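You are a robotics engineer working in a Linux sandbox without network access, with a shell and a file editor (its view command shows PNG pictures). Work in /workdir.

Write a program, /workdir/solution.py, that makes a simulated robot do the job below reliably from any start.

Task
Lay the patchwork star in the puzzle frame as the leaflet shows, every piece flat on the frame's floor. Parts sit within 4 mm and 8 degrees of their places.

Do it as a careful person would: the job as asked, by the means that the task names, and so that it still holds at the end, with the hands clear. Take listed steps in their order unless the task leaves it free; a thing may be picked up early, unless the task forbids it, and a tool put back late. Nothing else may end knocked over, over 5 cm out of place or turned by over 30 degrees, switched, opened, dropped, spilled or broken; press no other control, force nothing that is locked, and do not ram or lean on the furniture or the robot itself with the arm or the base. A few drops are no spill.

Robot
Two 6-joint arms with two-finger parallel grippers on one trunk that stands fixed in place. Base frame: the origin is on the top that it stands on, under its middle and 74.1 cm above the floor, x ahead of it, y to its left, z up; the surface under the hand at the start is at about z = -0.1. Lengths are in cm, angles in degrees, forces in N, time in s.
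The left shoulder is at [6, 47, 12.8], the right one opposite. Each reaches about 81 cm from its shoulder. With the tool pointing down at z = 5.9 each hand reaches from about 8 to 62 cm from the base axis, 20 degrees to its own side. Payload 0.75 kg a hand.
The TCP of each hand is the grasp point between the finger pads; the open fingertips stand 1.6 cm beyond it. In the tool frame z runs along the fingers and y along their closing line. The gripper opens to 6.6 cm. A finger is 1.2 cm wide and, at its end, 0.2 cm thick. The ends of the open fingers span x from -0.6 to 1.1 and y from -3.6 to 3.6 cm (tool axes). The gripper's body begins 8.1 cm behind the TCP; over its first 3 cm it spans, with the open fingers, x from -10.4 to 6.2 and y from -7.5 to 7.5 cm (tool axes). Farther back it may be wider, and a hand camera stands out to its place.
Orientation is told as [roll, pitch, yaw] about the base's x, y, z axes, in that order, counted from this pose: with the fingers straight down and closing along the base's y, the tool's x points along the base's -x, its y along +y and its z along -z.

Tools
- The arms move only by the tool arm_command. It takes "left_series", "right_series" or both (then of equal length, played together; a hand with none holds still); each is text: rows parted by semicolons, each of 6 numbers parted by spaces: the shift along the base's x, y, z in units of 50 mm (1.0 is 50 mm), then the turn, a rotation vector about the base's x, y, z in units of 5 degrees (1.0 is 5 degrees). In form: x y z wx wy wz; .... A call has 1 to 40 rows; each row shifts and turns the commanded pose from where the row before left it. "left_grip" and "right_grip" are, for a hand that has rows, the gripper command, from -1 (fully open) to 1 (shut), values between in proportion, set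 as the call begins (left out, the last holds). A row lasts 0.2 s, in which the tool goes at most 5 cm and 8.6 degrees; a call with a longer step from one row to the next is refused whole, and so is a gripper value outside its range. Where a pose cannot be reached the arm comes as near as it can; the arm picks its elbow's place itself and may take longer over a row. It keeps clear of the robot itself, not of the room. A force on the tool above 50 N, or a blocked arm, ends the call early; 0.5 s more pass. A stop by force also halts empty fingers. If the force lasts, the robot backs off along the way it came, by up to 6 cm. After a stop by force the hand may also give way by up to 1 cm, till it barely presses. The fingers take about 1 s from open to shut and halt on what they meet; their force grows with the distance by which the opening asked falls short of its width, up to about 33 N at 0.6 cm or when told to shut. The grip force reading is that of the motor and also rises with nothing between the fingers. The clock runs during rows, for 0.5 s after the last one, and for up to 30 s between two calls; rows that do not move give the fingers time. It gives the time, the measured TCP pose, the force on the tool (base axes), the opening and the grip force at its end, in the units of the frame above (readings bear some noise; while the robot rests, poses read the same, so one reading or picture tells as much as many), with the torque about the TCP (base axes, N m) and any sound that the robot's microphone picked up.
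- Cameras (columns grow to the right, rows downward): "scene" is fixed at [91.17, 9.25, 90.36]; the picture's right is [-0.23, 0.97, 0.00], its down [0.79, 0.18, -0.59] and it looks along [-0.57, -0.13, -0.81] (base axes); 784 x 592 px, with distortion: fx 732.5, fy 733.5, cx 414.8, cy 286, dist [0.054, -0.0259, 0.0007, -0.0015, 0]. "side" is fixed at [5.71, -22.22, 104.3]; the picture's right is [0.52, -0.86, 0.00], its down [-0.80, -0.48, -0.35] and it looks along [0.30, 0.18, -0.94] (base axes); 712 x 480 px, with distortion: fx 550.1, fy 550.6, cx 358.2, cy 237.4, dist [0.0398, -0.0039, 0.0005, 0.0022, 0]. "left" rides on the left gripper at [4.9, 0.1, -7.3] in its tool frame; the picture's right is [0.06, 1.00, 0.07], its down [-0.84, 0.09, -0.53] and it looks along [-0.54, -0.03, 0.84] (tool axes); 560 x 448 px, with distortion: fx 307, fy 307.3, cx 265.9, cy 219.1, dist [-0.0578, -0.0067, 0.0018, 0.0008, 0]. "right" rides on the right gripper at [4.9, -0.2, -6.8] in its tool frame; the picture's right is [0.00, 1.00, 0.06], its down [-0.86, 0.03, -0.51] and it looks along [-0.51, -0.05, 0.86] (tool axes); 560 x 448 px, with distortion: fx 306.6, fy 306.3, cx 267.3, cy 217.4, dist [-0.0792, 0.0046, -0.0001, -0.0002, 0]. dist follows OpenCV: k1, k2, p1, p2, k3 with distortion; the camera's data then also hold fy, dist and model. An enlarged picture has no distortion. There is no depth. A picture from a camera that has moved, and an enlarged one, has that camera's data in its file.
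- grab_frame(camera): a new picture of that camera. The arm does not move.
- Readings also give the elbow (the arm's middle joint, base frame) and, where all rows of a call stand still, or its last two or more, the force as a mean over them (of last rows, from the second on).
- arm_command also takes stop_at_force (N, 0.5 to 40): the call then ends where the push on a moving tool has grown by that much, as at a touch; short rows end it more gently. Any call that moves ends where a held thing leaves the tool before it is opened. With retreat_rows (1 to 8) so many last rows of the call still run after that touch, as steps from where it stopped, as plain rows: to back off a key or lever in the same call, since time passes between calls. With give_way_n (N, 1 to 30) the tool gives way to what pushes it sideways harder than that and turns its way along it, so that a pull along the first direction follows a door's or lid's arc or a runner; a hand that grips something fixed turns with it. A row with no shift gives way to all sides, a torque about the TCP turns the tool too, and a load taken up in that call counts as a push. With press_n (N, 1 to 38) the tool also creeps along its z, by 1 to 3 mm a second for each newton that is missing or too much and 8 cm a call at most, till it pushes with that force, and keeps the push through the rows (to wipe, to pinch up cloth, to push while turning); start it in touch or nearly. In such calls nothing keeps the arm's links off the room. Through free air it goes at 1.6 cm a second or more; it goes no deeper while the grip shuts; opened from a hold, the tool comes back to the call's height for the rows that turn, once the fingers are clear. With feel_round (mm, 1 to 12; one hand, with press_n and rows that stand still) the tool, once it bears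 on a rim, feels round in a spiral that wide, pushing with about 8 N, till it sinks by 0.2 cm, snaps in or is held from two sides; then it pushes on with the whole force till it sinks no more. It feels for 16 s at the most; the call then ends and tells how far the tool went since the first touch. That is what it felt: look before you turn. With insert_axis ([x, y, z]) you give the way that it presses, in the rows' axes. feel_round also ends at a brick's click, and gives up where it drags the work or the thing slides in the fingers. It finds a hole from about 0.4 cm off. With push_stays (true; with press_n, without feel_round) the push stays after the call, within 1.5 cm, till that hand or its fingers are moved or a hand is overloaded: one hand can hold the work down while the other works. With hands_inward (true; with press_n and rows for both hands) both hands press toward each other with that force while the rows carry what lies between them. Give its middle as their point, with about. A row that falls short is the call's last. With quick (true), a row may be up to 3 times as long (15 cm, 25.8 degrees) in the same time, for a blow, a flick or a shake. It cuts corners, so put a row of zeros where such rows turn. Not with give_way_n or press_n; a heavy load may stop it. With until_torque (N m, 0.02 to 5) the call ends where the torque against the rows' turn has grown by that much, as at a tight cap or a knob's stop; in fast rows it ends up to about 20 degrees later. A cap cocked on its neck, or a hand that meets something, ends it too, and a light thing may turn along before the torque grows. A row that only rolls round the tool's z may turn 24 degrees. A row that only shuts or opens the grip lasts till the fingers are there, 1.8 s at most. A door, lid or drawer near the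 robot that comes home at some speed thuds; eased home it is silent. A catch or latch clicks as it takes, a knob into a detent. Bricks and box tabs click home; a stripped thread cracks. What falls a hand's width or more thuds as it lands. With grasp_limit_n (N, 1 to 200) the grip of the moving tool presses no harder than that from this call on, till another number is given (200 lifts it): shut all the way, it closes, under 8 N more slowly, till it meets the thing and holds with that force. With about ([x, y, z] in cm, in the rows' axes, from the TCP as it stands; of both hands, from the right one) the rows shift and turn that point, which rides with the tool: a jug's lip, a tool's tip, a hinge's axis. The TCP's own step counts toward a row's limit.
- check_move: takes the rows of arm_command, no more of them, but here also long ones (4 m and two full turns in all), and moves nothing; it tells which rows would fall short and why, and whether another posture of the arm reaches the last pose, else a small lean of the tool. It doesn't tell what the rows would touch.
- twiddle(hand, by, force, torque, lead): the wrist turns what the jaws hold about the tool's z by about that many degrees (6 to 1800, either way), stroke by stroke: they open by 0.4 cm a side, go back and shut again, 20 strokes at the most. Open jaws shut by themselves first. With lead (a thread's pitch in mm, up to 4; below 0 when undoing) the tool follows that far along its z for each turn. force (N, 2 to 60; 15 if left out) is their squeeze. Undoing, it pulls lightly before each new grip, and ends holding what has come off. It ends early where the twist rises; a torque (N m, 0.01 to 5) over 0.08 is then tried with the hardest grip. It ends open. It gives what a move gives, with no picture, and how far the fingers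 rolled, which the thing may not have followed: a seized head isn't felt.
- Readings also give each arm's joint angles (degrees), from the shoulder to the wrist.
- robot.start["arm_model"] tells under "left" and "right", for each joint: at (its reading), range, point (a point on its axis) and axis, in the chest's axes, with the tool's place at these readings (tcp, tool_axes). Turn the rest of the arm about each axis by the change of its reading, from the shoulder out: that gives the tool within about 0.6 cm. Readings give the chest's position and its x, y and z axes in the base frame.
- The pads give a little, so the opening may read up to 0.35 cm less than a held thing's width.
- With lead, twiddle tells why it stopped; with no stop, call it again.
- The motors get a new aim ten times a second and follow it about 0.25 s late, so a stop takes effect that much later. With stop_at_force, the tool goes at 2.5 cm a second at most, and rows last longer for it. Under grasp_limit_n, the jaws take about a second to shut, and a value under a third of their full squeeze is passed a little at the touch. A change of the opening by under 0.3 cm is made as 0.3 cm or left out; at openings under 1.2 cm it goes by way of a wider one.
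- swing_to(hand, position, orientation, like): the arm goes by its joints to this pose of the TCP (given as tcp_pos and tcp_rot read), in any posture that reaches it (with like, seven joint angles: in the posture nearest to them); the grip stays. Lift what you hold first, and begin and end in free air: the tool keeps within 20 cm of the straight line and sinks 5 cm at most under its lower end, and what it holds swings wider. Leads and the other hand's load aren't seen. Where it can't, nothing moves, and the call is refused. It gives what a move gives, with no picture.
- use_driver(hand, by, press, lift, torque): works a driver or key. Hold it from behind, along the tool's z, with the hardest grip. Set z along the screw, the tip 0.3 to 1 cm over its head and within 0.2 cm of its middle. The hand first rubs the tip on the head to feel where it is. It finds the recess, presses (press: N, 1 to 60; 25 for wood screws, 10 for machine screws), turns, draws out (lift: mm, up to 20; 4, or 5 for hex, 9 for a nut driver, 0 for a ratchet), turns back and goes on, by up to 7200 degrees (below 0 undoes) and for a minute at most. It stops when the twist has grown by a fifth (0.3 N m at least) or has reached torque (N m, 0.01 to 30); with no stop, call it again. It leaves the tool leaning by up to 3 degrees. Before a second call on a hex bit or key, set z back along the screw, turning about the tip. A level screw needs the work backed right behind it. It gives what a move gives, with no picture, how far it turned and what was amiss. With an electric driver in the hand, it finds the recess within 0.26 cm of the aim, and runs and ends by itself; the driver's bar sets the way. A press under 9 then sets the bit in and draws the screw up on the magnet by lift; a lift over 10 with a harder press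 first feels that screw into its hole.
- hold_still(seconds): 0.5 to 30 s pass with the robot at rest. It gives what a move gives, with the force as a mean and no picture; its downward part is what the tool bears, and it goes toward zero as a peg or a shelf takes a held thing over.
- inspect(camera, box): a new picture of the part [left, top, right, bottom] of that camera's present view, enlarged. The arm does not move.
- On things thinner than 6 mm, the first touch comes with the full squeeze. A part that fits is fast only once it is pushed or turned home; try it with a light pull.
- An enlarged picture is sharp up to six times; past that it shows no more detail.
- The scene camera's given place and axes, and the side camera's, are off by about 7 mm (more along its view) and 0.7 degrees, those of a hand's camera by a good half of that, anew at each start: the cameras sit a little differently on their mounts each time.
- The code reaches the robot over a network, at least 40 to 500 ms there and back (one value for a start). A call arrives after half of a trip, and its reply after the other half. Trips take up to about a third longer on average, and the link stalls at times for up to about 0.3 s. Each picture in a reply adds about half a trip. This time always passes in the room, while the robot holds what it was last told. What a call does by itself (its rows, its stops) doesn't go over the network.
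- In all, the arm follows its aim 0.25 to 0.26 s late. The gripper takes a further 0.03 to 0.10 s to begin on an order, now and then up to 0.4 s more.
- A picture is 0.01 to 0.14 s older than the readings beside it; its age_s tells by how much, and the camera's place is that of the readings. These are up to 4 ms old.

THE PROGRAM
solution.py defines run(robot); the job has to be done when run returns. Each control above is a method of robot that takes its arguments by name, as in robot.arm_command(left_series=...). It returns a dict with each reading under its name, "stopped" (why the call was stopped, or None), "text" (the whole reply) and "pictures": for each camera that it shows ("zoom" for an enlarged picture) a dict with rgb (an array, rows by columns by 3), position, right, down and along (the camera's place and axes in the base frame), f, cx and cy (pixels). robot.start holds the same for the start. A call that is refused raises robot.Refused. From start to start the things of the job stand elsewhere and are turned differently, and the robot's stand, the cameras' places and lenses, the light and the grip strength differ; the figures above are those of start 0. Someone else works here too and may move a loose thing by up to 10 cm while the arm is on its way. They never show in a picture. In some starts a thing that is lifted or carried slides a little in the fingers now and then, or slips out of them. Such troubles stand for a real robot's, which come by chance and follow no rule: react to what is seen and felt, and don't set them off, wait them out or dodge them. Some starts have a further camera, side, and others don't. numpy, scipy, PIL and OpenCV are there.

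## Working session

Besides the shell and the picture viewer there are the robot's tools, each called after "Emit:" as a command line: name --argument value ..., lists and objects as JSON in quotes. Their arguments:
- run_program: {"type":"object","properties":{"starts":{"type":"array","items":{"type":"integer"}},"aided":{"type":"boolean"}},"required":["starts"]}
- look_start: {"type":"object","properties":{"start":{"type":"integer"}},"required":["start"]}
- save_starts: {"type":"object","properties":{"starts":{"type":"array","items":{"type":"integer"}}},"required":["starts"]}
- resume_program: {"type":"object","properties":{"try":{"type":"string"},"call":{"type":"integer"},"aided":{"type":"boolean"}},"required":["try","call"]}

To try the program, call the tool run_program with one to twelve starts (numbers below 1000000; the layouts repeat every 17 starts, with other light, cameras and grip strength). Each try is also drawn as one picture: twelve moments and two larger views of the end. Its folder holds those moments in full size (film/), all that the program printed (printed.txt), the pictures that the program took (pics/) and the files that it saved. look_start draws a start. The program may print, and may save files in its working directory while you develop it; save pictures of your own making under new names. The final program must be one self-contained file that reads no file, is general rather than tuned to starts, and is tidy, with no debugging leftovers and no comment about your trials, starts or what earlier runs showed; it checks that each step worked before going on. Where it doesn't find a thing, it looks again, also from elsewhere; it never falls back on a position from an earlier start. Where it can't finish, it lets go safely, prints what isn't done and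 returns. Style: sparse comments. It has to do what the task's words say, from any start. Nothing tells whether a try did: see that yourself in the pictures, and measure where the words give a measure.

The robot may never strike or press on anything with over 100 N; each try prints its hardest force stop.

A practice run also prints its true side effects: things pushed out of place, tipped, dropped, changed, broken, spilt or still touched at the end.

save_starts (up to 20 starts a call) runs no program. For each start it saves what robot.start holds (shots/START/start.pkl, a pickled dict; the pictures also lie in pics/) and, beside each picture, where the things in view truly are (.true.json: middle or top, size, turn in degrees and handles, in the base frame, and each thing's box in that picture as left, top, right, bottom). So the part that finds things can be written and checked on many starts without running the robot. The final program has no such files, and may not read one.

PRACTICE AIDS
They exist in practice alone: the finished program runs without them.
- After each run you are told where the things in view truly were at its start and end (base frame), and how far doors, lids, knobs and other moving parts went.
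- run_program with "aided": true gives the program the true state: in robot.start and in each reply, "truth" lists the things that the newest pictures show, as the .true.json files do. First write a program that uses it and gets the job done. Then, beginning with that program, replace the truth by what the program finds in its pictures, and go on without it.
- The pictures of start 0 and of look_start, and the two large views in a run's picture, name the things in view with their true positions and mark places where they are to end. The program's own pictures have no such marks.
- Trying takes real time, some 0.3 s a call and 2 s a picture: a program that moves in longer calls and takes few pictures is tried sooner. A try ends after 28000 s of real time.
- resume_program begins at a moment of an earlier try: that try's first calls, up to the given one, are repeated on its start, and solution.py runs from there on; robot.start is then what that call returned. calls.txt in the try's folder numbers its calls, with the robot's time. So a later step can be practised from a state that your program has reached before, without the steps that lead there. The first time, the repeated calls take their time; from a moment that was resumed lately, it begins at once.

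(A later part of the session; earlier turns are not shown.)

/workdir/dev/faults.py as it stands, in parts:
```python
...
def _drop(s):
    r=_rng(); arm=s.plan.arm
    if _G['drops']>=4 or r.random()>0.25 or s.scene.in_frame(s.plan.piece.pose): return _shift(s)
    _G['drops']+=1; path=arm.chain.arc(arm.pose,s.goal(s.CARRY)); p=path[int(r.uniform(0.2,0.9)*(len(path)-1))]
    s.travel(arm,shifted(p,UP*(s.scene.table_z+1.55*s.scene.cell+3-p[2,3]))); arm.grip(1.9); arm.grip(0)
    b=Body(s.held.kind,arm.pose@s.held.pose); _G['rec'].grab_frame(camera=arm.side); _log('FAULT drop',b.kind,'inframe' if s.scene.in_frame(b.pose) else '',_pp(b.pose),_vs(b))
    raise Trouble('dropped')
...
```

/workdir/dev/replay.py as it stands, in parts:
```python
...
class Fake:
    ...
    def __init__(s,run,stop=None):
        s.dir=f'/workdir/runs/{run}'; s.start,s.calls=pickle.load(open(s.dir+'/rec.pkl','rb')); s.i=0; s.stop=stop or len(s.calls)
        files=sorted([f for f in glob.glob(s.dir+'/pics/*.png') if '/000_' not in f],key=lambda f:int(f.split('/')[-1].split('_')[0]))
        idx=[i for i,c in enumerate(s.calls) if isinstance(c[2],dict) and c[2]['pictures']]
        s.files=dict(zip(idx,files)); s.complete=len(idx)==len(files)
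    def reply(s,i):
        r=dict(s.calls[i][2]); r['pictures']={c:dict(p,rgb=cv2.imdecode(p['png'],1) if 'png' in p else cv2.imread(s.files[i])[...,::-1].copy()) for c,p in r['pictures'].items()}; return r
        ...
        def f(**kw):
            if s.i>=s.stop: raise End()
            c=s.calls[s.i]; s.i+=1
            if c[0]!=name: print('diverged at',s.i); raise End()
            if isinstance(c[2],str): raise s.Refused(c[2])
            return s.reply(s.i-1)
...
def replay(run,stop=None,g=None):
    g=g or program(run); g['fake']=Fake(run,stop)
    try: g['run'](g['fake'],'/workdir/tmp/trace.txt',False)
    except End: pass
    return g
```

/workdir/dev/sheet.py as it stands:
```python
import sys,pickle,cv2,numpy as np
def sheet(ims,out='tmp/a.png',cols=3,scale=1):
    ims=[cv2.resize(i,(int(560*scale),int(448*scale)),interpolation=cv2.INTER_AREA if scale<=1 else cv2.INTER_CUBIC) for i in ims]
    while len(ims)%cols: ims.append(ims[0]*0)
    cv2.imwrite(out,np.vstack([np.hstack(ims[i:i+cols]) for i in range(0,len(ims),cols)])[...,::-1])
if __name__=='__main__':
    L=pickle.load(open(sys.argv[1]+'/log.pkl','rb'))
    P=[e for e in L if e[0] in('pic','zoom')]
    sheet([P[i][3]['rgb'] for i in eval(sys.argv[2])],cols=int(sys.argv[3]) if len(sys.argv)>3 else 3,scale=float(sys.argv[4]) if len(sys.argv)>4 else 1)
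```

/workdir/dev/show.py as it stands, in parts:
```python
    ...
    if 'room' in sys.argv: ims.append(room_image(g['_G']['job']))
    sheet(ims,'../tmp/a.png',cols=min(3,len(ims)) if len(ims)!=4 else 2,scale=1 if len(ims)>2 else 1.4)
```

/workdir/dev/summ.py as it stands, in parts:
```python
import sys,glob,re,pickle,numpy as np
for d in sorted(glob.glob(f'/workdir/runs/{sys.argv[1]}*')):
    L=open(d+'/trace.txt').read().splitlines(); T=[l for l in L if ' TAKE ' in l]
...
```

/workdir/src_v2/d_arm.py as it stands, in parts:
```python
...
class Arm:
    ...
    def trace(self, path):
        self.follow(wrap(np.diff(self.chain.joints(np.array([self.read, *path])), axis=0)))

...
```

```bash
cd /workdir/dev && cat > drops.py <<'EOF'
import sys,glob,re
from replay import *
from sheet import sheet
ims=[]
for d in sorted(glob.glob(f'/workdir/runs/{sys.argv[1]}*')):
    run=d.split('/')[-1]; f=Fake(run)
    for l in open(d+'/trace.txt'):
        if 'FAULT drop' in l:
            c=int(l[1:l.index(' ')]); im=next(iter(f.reply(c-1)['pictures'].values()))['rgb'][:300,60:480].copy()
            cv2.putText(im,run[4:]+' %d '%c+l.split()[4]+' '+l.split()[-1],(5,290),0,.6,(255,255,0),2); ims.append(im)
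sheet(ims,'../tmp/a.png',cols=4,scale=1)
EOF
rm -f ../tmp/a.png; python drops.py 018
```

```text
(no output)
```

View /workdir/tmp/a.png

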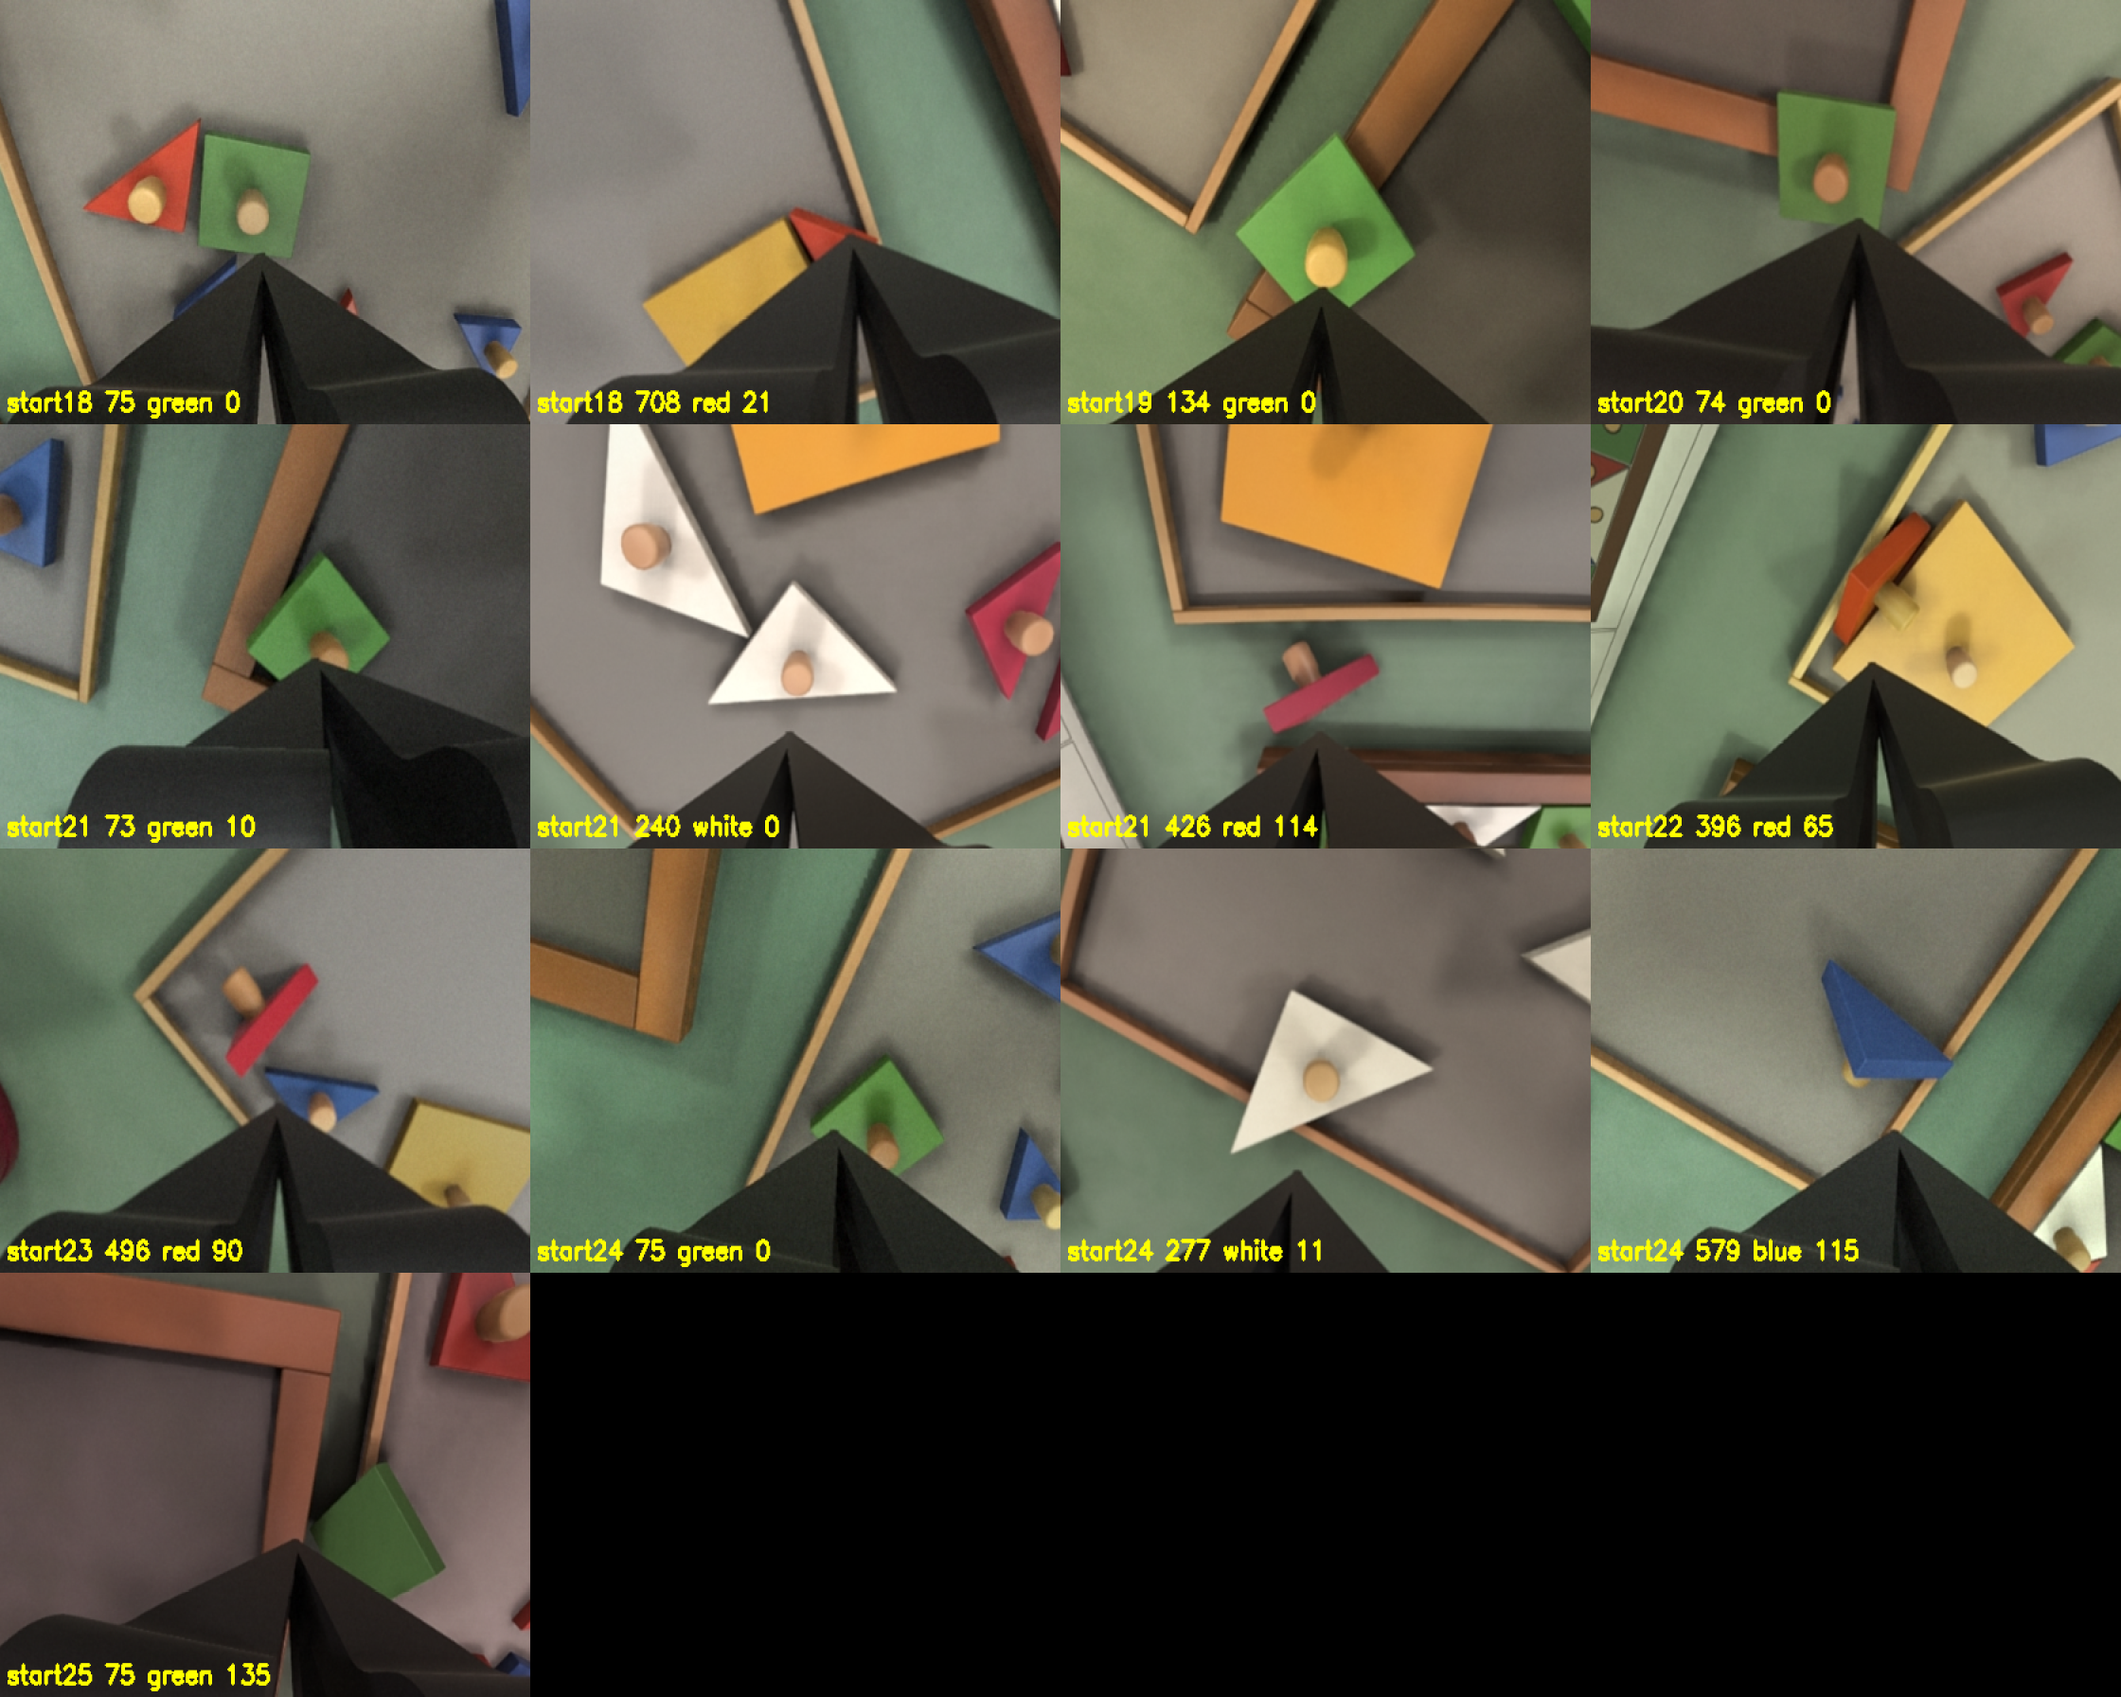

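```bash
cd /workdir && awk '/FAULT drop red/{f=1} f' runs/018_start18/trace.txt | cut -c1-165 | head -90
```

```text
[708 1386s] FAULT drop red  (42.70 -13.79 6.59 y-73 t0.7) vs truth [-3.05  0.96  6.3 ] 52.9 tilt 21
[708 1386s] TROUBLE dropped
[708 1386s] RECOVER 1 red
[711 1393s]     settle True 0 [-0.7 -0.2  0.8  0.3 -0.1 -0.2] [0.4, -0.1, -1.6]
[714 1401s]   frame r  True sup 0.99 n131 sides 5 all 0.96 n450 [-0.9 -0.2 -0.2  0.  -0.1 -0.1] cell 4.228 (39.89 4.43 1.31 y16 t0.0)
[714 1401s] SEARCH red [ 43.22 -13.83   0.37]
[716 1405s]   NEW red (45.04 -14.58 0.50 y-125 t0.1)
[718 1413s] TAKE green right (35.59 -3.44 1.49 y107 t0.0) -> (35.58 -3.44 1.49 y106 t0.0) slot 2 cost 0.00 yaw 0 lean 0 vs truth [-0.81  0.06 -0.08] -0.3 tilt 0
[722 1428s]   piece sup 1.00 n57 sides 4 all 1.00 n57 [-0.3 -1.3 -0.5 -0.2 -0.1 -0.2]
[724 1430s]     settle True 2 [ 0.8  1.   0.1  0.7 -0.8 -0.4] [-0.2, -1.9, 1.0]
[726 1435s]     settle True 2 [-0.2  0.6 -0.3 -0.5  0.3 -0.1] [-0.1, -0.3, -0.3]
[728 1437s]   piece sup 1.00 n53 sides 4 all 1.00 n53 [ 0.6  0.1  0.2 -0.1 -0.  -0. ]
[728 1437s]   held 1.08 knob [-0.3 -0.2  0.3] axis [-0.5 -0.5]
[732 1442s]     settle True 4 [ 0.3 -0.2  0.2  0.4  0.   0. ] [3.2, 5.2, -1.3]
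[732 1442s]     settle True 0 [ 0.3 -0.2 -0.5  0.4  0.   0. ] [3.2, 5.2, -1.3]
[734 1446s]     settle True 0 [ 0.2  0.5  0.4  0.1  0.1 -0.1] [0.3, 0.4, -1.2]
[737 1451s]   frame r  True sup 1.00 n149 sides 4 all 0.98 n448 [-0.2  0.6 -0.2 -0.1 -0.1 -0.1] cell 4.228 (39.91 4.41 1.32 y16 t0.0)
[737 1451s] LAID green moved [ 1.4  0.5 -1.4  0.4  0.  -0.3] off [0.94 0.08 0.05 0.46] from aim 1.0 clear 1.5 open 6 known 17 vs truth [-0.81 -0.05 -0.07] -0.0 tilt 
[740 1463s] TAKE green right (35.59 -3.48 1.50 y106 t0.0) -> (35.63 -3.47 1.51 y106 t0.0) slot 2 cost 0.00 yaw 0 lean 0 vs truth [-0.81  0.02 -0.07] 0.1 tilt 0
[744 1478s]   piece sup 1.00 n56 sides 4 all 1.00 n56 [-0.4 -0.6 -1.1  0.  -0.  -0.1]
[745 1480s]     settle True 1 [ 0.3  1.2 -1.3  0.8 -0.4 -0.1] [-0.6, -1.8, 0.9]
[747 1484s]     settle True 2 [ 0.8  0.  -0.4 -0.7  0.4 -0.2] [-1.1, -1.7, -0.6]
[749 1487s]   piece sup 1.00 n54 sides 4 all 1.00 n54 [ 1.   0.2  0.7 -0.1 -0.  -0.1]
[749 1487s]   held 1.08 knob [ 0.7 -0.3 -0.5] axis [-0.9 -0.9]
[751 1489s]     settle True 2 [ 0.4 -0.4  1.1  0.5 -0.3 -0.2] [2.4, 4.9, -1.8]
[751 1489s]     settle True 0 [ 0.4 -0.4  0.4  0.5 -0.3 -0.2] [2.4, 4.9, -1.8]
[753 1494s]     settle True 0 [ 0.6  1.3  2.6  0.5 -0.2 -0.1] [-0.4, 0.3, -1.3]
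[756 1498s]   frame r  True sup 1.00 n151 sides 4 all 0.98 n457 [ 0.3  0.5  0.2 -0.   0.  -0. ] cell 4.228 (39.89 4.36 1.32 y16 t0.0)
[756 1498s] LAID green moved [ 0.6  0.1 -0.7  0.5 -0.3  0.2] off [1.16 0.07 0.04 0.43] from aim 0.8 clear 1.7 open 6 known 17 vs truth [-0.86 -0.11 -0.08] -0.1 tilt 
[759 1511s] TAKE red right (44.91 -14.55 1.26 y-125 t0.0) -> (44.19 -0.25 1.50 y-164 t0.0) slot 10 cost 1.55 yaw 10 lean -20 vs truth [-0.84  0.2   0.97] 1.4 tilt 21
[762 1516s]   piece sup 0.89 n44 sides 3 all 0.89 n44 [-0.   0.7  1.5 -0.  -0.   0.3]
[763 1518s]     settle True 1 [-0.7  0.1 -1.8 -0.1 -0.1  0.3] [-1.7, -0.7, 1.6]
[766 1522s]     settle True 3 [ 1.2 -0.5  0.9  0.1 -0.8 -0.2] [1.5, 1.0, -1.9]
[767 1525s] TROUBLE the fingers missed the knob
[767 1525s] RECOVER 1 None
[769 1530s]     settle True 0 [ 1.1  0.3  4.7  0.1 -0.4 -0.2] [1.1, 0.9, -2.0]
[772 1541s]   frame r  True sup 0.99 n126 sides 4 all 0.97 n447 [-0.4 -0.3 -0.1  0.  -0.   0.1] cell 4.229 (39.91 4.37 1.33 y16 t0.0)
[774 1549s]   NEW red (42.18 -14.54 1.33 y-122 t0.1)
[774 1549s]   GONE red (44.91 -14.48 1.41 y-124 t0.0)
[774 1549s] TAKE red right (42.18 -14.54 1.33 y-122 t0.1) -> (44.21 -0.24 1.51 y-164 t0.0) slot 10 cost 1.30 yaw 60 lean -10 vs truth [-0.85  0.21  1.11] 2.6 tilt 23
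[777 1555s]   piece sup 0.88 n40 sides 3 all 0.88 n40 [-1.7  1.1  0.2  0.  -0.  -0.5]
[780 1559s]     settle True 3 [ 0.4 -0.5 -0.9  0.5 -0.7 -0.4] [-0.3, -0.4, -0.6]
[785 1568s]     settle True 5 [-0.4  0.3 -0.2 -0.6  0.7  0.1] [-1.1, 0.2, -0.1]
[786 1570s] TROUBLE the fingers missed the knob
[786 1570s] RECOVER 2 None
[788 1576s]     settle True 0 [-0.4  0.4  2.2  0.6 -0.3 -0.2] [0.3, 1.2, -0.7]
[791 1584s]   frame r  True sup 0.99 n126 sides 4 all 0.97 n445 [ 0.  -0.1 -0.1  0.  -0.  -0. ] cell 4.229 (39.90 4.37 1.33 y16 t0.0)
[793 1590s] TAKE red right (42.58 -15.46 0.77 y-104 t0.0) -> (44.20 -0.24 1.52 y-164 t0.0) slot 10 cost 1.35 yaw 10 lean -10 vs truth [-0.81 -0.08  0.  ] -0.8 tilt 0
[797 1597s]   piece sup 1.00 n45 sides 3 all 1.00 n45 [ 0.4 -0.3 -0.5  0.  -0.   0.2]
[799 1600s]     settle True 2 [ 0.2  0.2 -0.3  0.5 -0.5 -0.2] [-0.2, 0.9, 1.3]
[801 1604s]     settle True 2 [ 0.6  1.1 -0.1  0.2 -1.  -0. ] [-2.2, -1.5, 0.3]
[803 1606s]   piece sup 1.00 n37 sides 3 all 1.00 n37 [-1.3  0.4 -0.1 -0.   0.  -4.5]
[803 1606s]   held 1.08 knob [ 1.1 -0.4  0.8] axis [ 9.8 -1. ]
[808 1626s]   inhand sup 0.81 n37 sides 2 all 0.81 n37 [-0.4 -1.4 -0.9  9.1 26.1  6.6] knob [-4.3 -0.2  0.2] axis [-16.4   7.6]
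[808 1626s]   frame r  True sup 1.00 n61 sides 3 all 1.00 n327 [ 0.6  0.3  0.5 -0.1  0.2 -0.1] cell 4.229 (39.88 4.35 1.34 y16 t0.0)
[825 1703s]     settle False 17 [ 15.4  21.2  11.3 -13.2  10.6  -0. ] [4.4, 6.5, 0.6]
[827 1706s]   inhand sup 0.86 n35 sides 3 all 0.86 n35 [-0.2  0.8  0.   0.  -0.   0.4] knob [-4.6  0.7  0.3] axis [-16.4   7.5]
[827 1706s]   frame r  True sup 1.00 n13 sides 1 all 1.00 n154 [-2.3  1.3 -0.1  0.4  0.4  0.2] cell 4.230 (40.08 4.35 1.28 y17 t0.0)
[827 1706s]   gap 2.9
[886 2150s]     settle False 59 [31.7 37.7  8.4 -7.8  6.2  0.4] [5.4, 14.1, 36.8]
[889 2161s] TROUBLE the right arm was stopped: stopped in row 4 (right hand): the held thing left the tool; the commanded pose is now the measured one
[889 2161s] RECOVER 3 red
[892 2168s]     settle True 0 [ 2.   6.   7.   0.1 -0.1  0.3] [2.0, 2.5, -1.3]
[895 2177s]   frame r  True sup 1.00 n141 sides 5 all 0.92 n456 [ 2.2  5.9 -1.3  0.2 -0.4  1. ] cell 4.233 (40.04 4.19 1.17 y16 t0.0)
[895 2177s] SEARCH red [43.53 -0.97  1.46]
[897 2183s]   frame r  True sup 1.00 n132 sides 5 all 0.90 n411 [ 3.9  0.4  1.7 -0.  -0.5 -0. ] cell 4.235 (40.04 4.11 0.94 y16 t0.0)
[899 2190s]   frame r  True sup 0.99 n133 sides 6 all 0.91 n416 [ 1.6  0.5 -0.3 -0.2 -0.1  0.1] cell 4.237 (39.89 4.08 0.93 y16 t0.0)
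[902 2200s]   frame r  True sup 1.00 n133 sides 6 all 0.93 n438 [ 0.4 -0.6  1.   0.   0.1  0.2] cell 4.238 (39.84 4.05 0.82 y16 t0.0)
[904 2203s]   frame r  True sup 1.00 n118 sides 5 all 0.91 n411 [ 0.8  0.6 -0.3  0.1 -0.1  0.1] cell 4.237 (39.79 4.03 0.87 y15 t0.0)
[907 2218s]   frame r  True sup 1.00 n180 sides 6 all 0.92 n522 [0.5 3.  1.1 0.1 0.2 0.2] cell 4.236 (39.85 4.00 0.86 y15 t0.0)
[969 2360s] TROUBLE a red piece is not to be found
[969 2360s] RECOVER 4 None
[971 2365s]     settle True 0 [-1.1  2.   1.4 -0.2  0.2  0.5] [-3.4, 6.3, -3.3]
[974 2370s]   frame l  False sup 0.49 n200 sides 5 all 0.59 n555
[974 2370s]   frame l guess False sup 0.64 n200 sides 7 all 0.64 n555
[974 2370s]   frame l guess False sup 0.48 n183 sides 4 all 0.22 n491
[974 2370s]   frame l guess False sup 0.44 n197 sides 3 all 0.22 n530
[976 2379s]   frame l  False sup 0.46 n127 sides 4 all 0.55 n331
[976 2379s]   frame l guess True sup 0.76 n131 sides 5 all 0.62 n335 [ 1.7  1.5  1.8  0.3 -0.4  1.5] cell 4.235 (39.75 3.80 0.86 y14 t0.0)
[978 2387s]   frame l  False sup 0.58 n179 sides 6 all 0.63 n527
[978 2387s] TROUBLE the frame is not where it was
[978 2387s] RECOVER 5 None
[980 2392s]     settle True 0 [-0.6 -0.7 -0.2 -0.5 -0.1 -0.1] [-3.3, 2.7, -1.8]
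[983 2396s]   frame l  False sup 0.41 n202 sides 5 all 0.57 n560
[983 2396s]   frame l guess False sup 0.45 n203 sides 4 all 0.61 n561
[983 2396s]   frame l guess False sup 0.50 n176 sides 4 all 0.22 n516
[983 2396s]   frame l guess False sup 0.43 n176 sides 5 all 0.21 n510
[985 2404s]   frame l  True sup 0.80 n127 sides 5 all 0.63 n329 [-1.2 -1.2  0.4  0.3 -0.2  0. ] cell 4.234 (39.85 3.92 0.86 y14 t0.0)
[987 2412s]   frame l  False sup 0.53 n178 sides 6 all 0.61 n521
[987 2412s] TROUBLE the frame is not where it was
```

```bash
cd /workdir/dev && rm -f ../tmp/a.png && python show.py 018_start18 762 803 808 827 895 974 | tail -1; python - <<'EOF'
import pickle,numpy as np
s,c=pickle.load(open('/workdir/runs/018_start18/rec.pkl','rb'))
for i in list(range(803,832,2))+[850,870,885,888]:
    n,k,r=c[i]
    if n=='arm_command': print(i+1,k['right_series'].count(';')+1,r['right_tcp_pos'],r['right_tcp_rot'],r['right_joint angles'],r['right_wrist_force'],r['right_opening'])
    else: print(i+1,[(t['centre'],t['tilt']) for t in r['truth'] if t['name']=='red triangle' and t['centre'][2]>2.2])
EOF
```

```text
804 10 [43.46, -15.39, 8.52] [-1.3, 12.0, -96.3] [36.2, 24.7, 0.0, 83.7, 10.8, 64.7, 128.3] [0.5, 0.3, -0.1] 1.08
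806 32 [44.07, 0.71, 8.95] [-4.2, 11.2, -151.1] [51.6, 50.4, 0.0, 37.5, -0.5, 80.2, -157.7] [-3.5, -5.4, -0.7] 1.08
808 [([44.3, -0.6, 5.8], 2)]
810 24 [43.05, -0.78, 6.22] [0.1, 0.5, -145.4] [51.4, 64.7, 0.0, 13.9, -0.3, 100.9, -163.4] [1.4, 1.1, 7.8] 1.08
812 5 [43.96, 0.18, 5.79] [0.6, 4.2, -144.0] [51.8, 66.1, 0.0, 12.0, -1.8, 98.0, -164.5] [-1.1, 0.1, -0.9] 1.08
814 2 [44.07, 0.36, 6.44] [0.4, 5.2, -144.0] [51.8, 65.6, 0.0, 11.8, -1.8, 97.7, -164.5] [-0.3, 0.6, -1.3] 1.08
816 6 [44.27, 0.21, 4.58] [0.6, 4.5, -144.1] [51.6, 64.2, 0.0, 18.2, -1.8, 93.4, -164.5] [2.1, 2.0, 5.4] 1.08
818 40 [43.24, -0.51, 5.88] [0.9, 2.8, -144.2] [51.8, 59.4, 0.0, 25.1, -1.6, 93.0, -164.1] [2.8, 3.9, -0.4] 1.08
820 40 [43.31, -0.59, 6.04] [1.0, 2.4, -144.7] [51.7, 60.6, 0.0, 22.5, -1.6, 94.9, -163.8] [2.4, 2.0, -0.9] 1.08
822 40 [42.97, -0.81, 6.0] [1.0, 2.0, -144.5] [51.8, 58.6, 0.0, 26.4, -1.5, 93.3, -163.8] [4.6, 5.6, 0.5] 1.08
824 40 [43.31, -0.89, 7.42] [0.8, 2.4, -144.9] [51.5, 60.0, 0.0, 20.9, -1.4, 97.0, -163.9] [-3.1, -3.7, -0.3] 1.08
826 13 [40.35, -5.04, 4.5] [5.7, -14.1, -145.1] [51.3, 64.6, 0.0, 18.7, -1.7, 111.8, -164.8] [3.3, 3.7, 3.3] 1.08
828 40 [41.51, -2.55, 4.29] [2.5, -4.4, -143.3] [51.8, 58.1, 0.0, 30.8, -1.3, 95.9, -165.0] [1.1, 1.7, 1.5] 1.08
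830 40 [42.67, -1.54, 5.42] [1.9, -0.2, -144.0] [51.7, 58.7, 0.0, 27.3, -1.8, 94.7, -164.5] [-4.2, -4.3, -0.1] 1.08
832 22 [41.48, -3.59, 4.04] [4.4, -7.1, -145.7] [51.5, 59.4, 0.0, 29.0, -2.2, 99.6, -163.4] [4.2, 6.4, 1.8] 1.08
851 40 [40.8, -3.45, 3.86] [4.8, -9.1, -144.8] [52.1, 62.2, 0.0, 24.0, -2.1, 103.8, -163.8] [-3.5, -2.9, 22.4] 1.08
871 16 [41.17, -3.11, 3.81] [1.7, -2.0, -144.0] [51.7, 51.6, 0.0, 44.1, -1.1, 86.6, -164.3] [2.2, 9.2, 35.1] 1.08
886 25 [41.6, -2.59, 3.68] [3.3, -5.1, -145.0] [51.8, 60.1, 0.0, 28.2, -1.7, 97.6, -163.5] [5.4, 14.1, 36.8] 1.12
889 21 [44.02, -0.44, 3.43] [0.8, 1.7, -145.5] [51.2, 66.9, 0.0, 14.8, -1.3, 96.8, -163.5] [-1.7, -1.3, 0.6] 0.0
```

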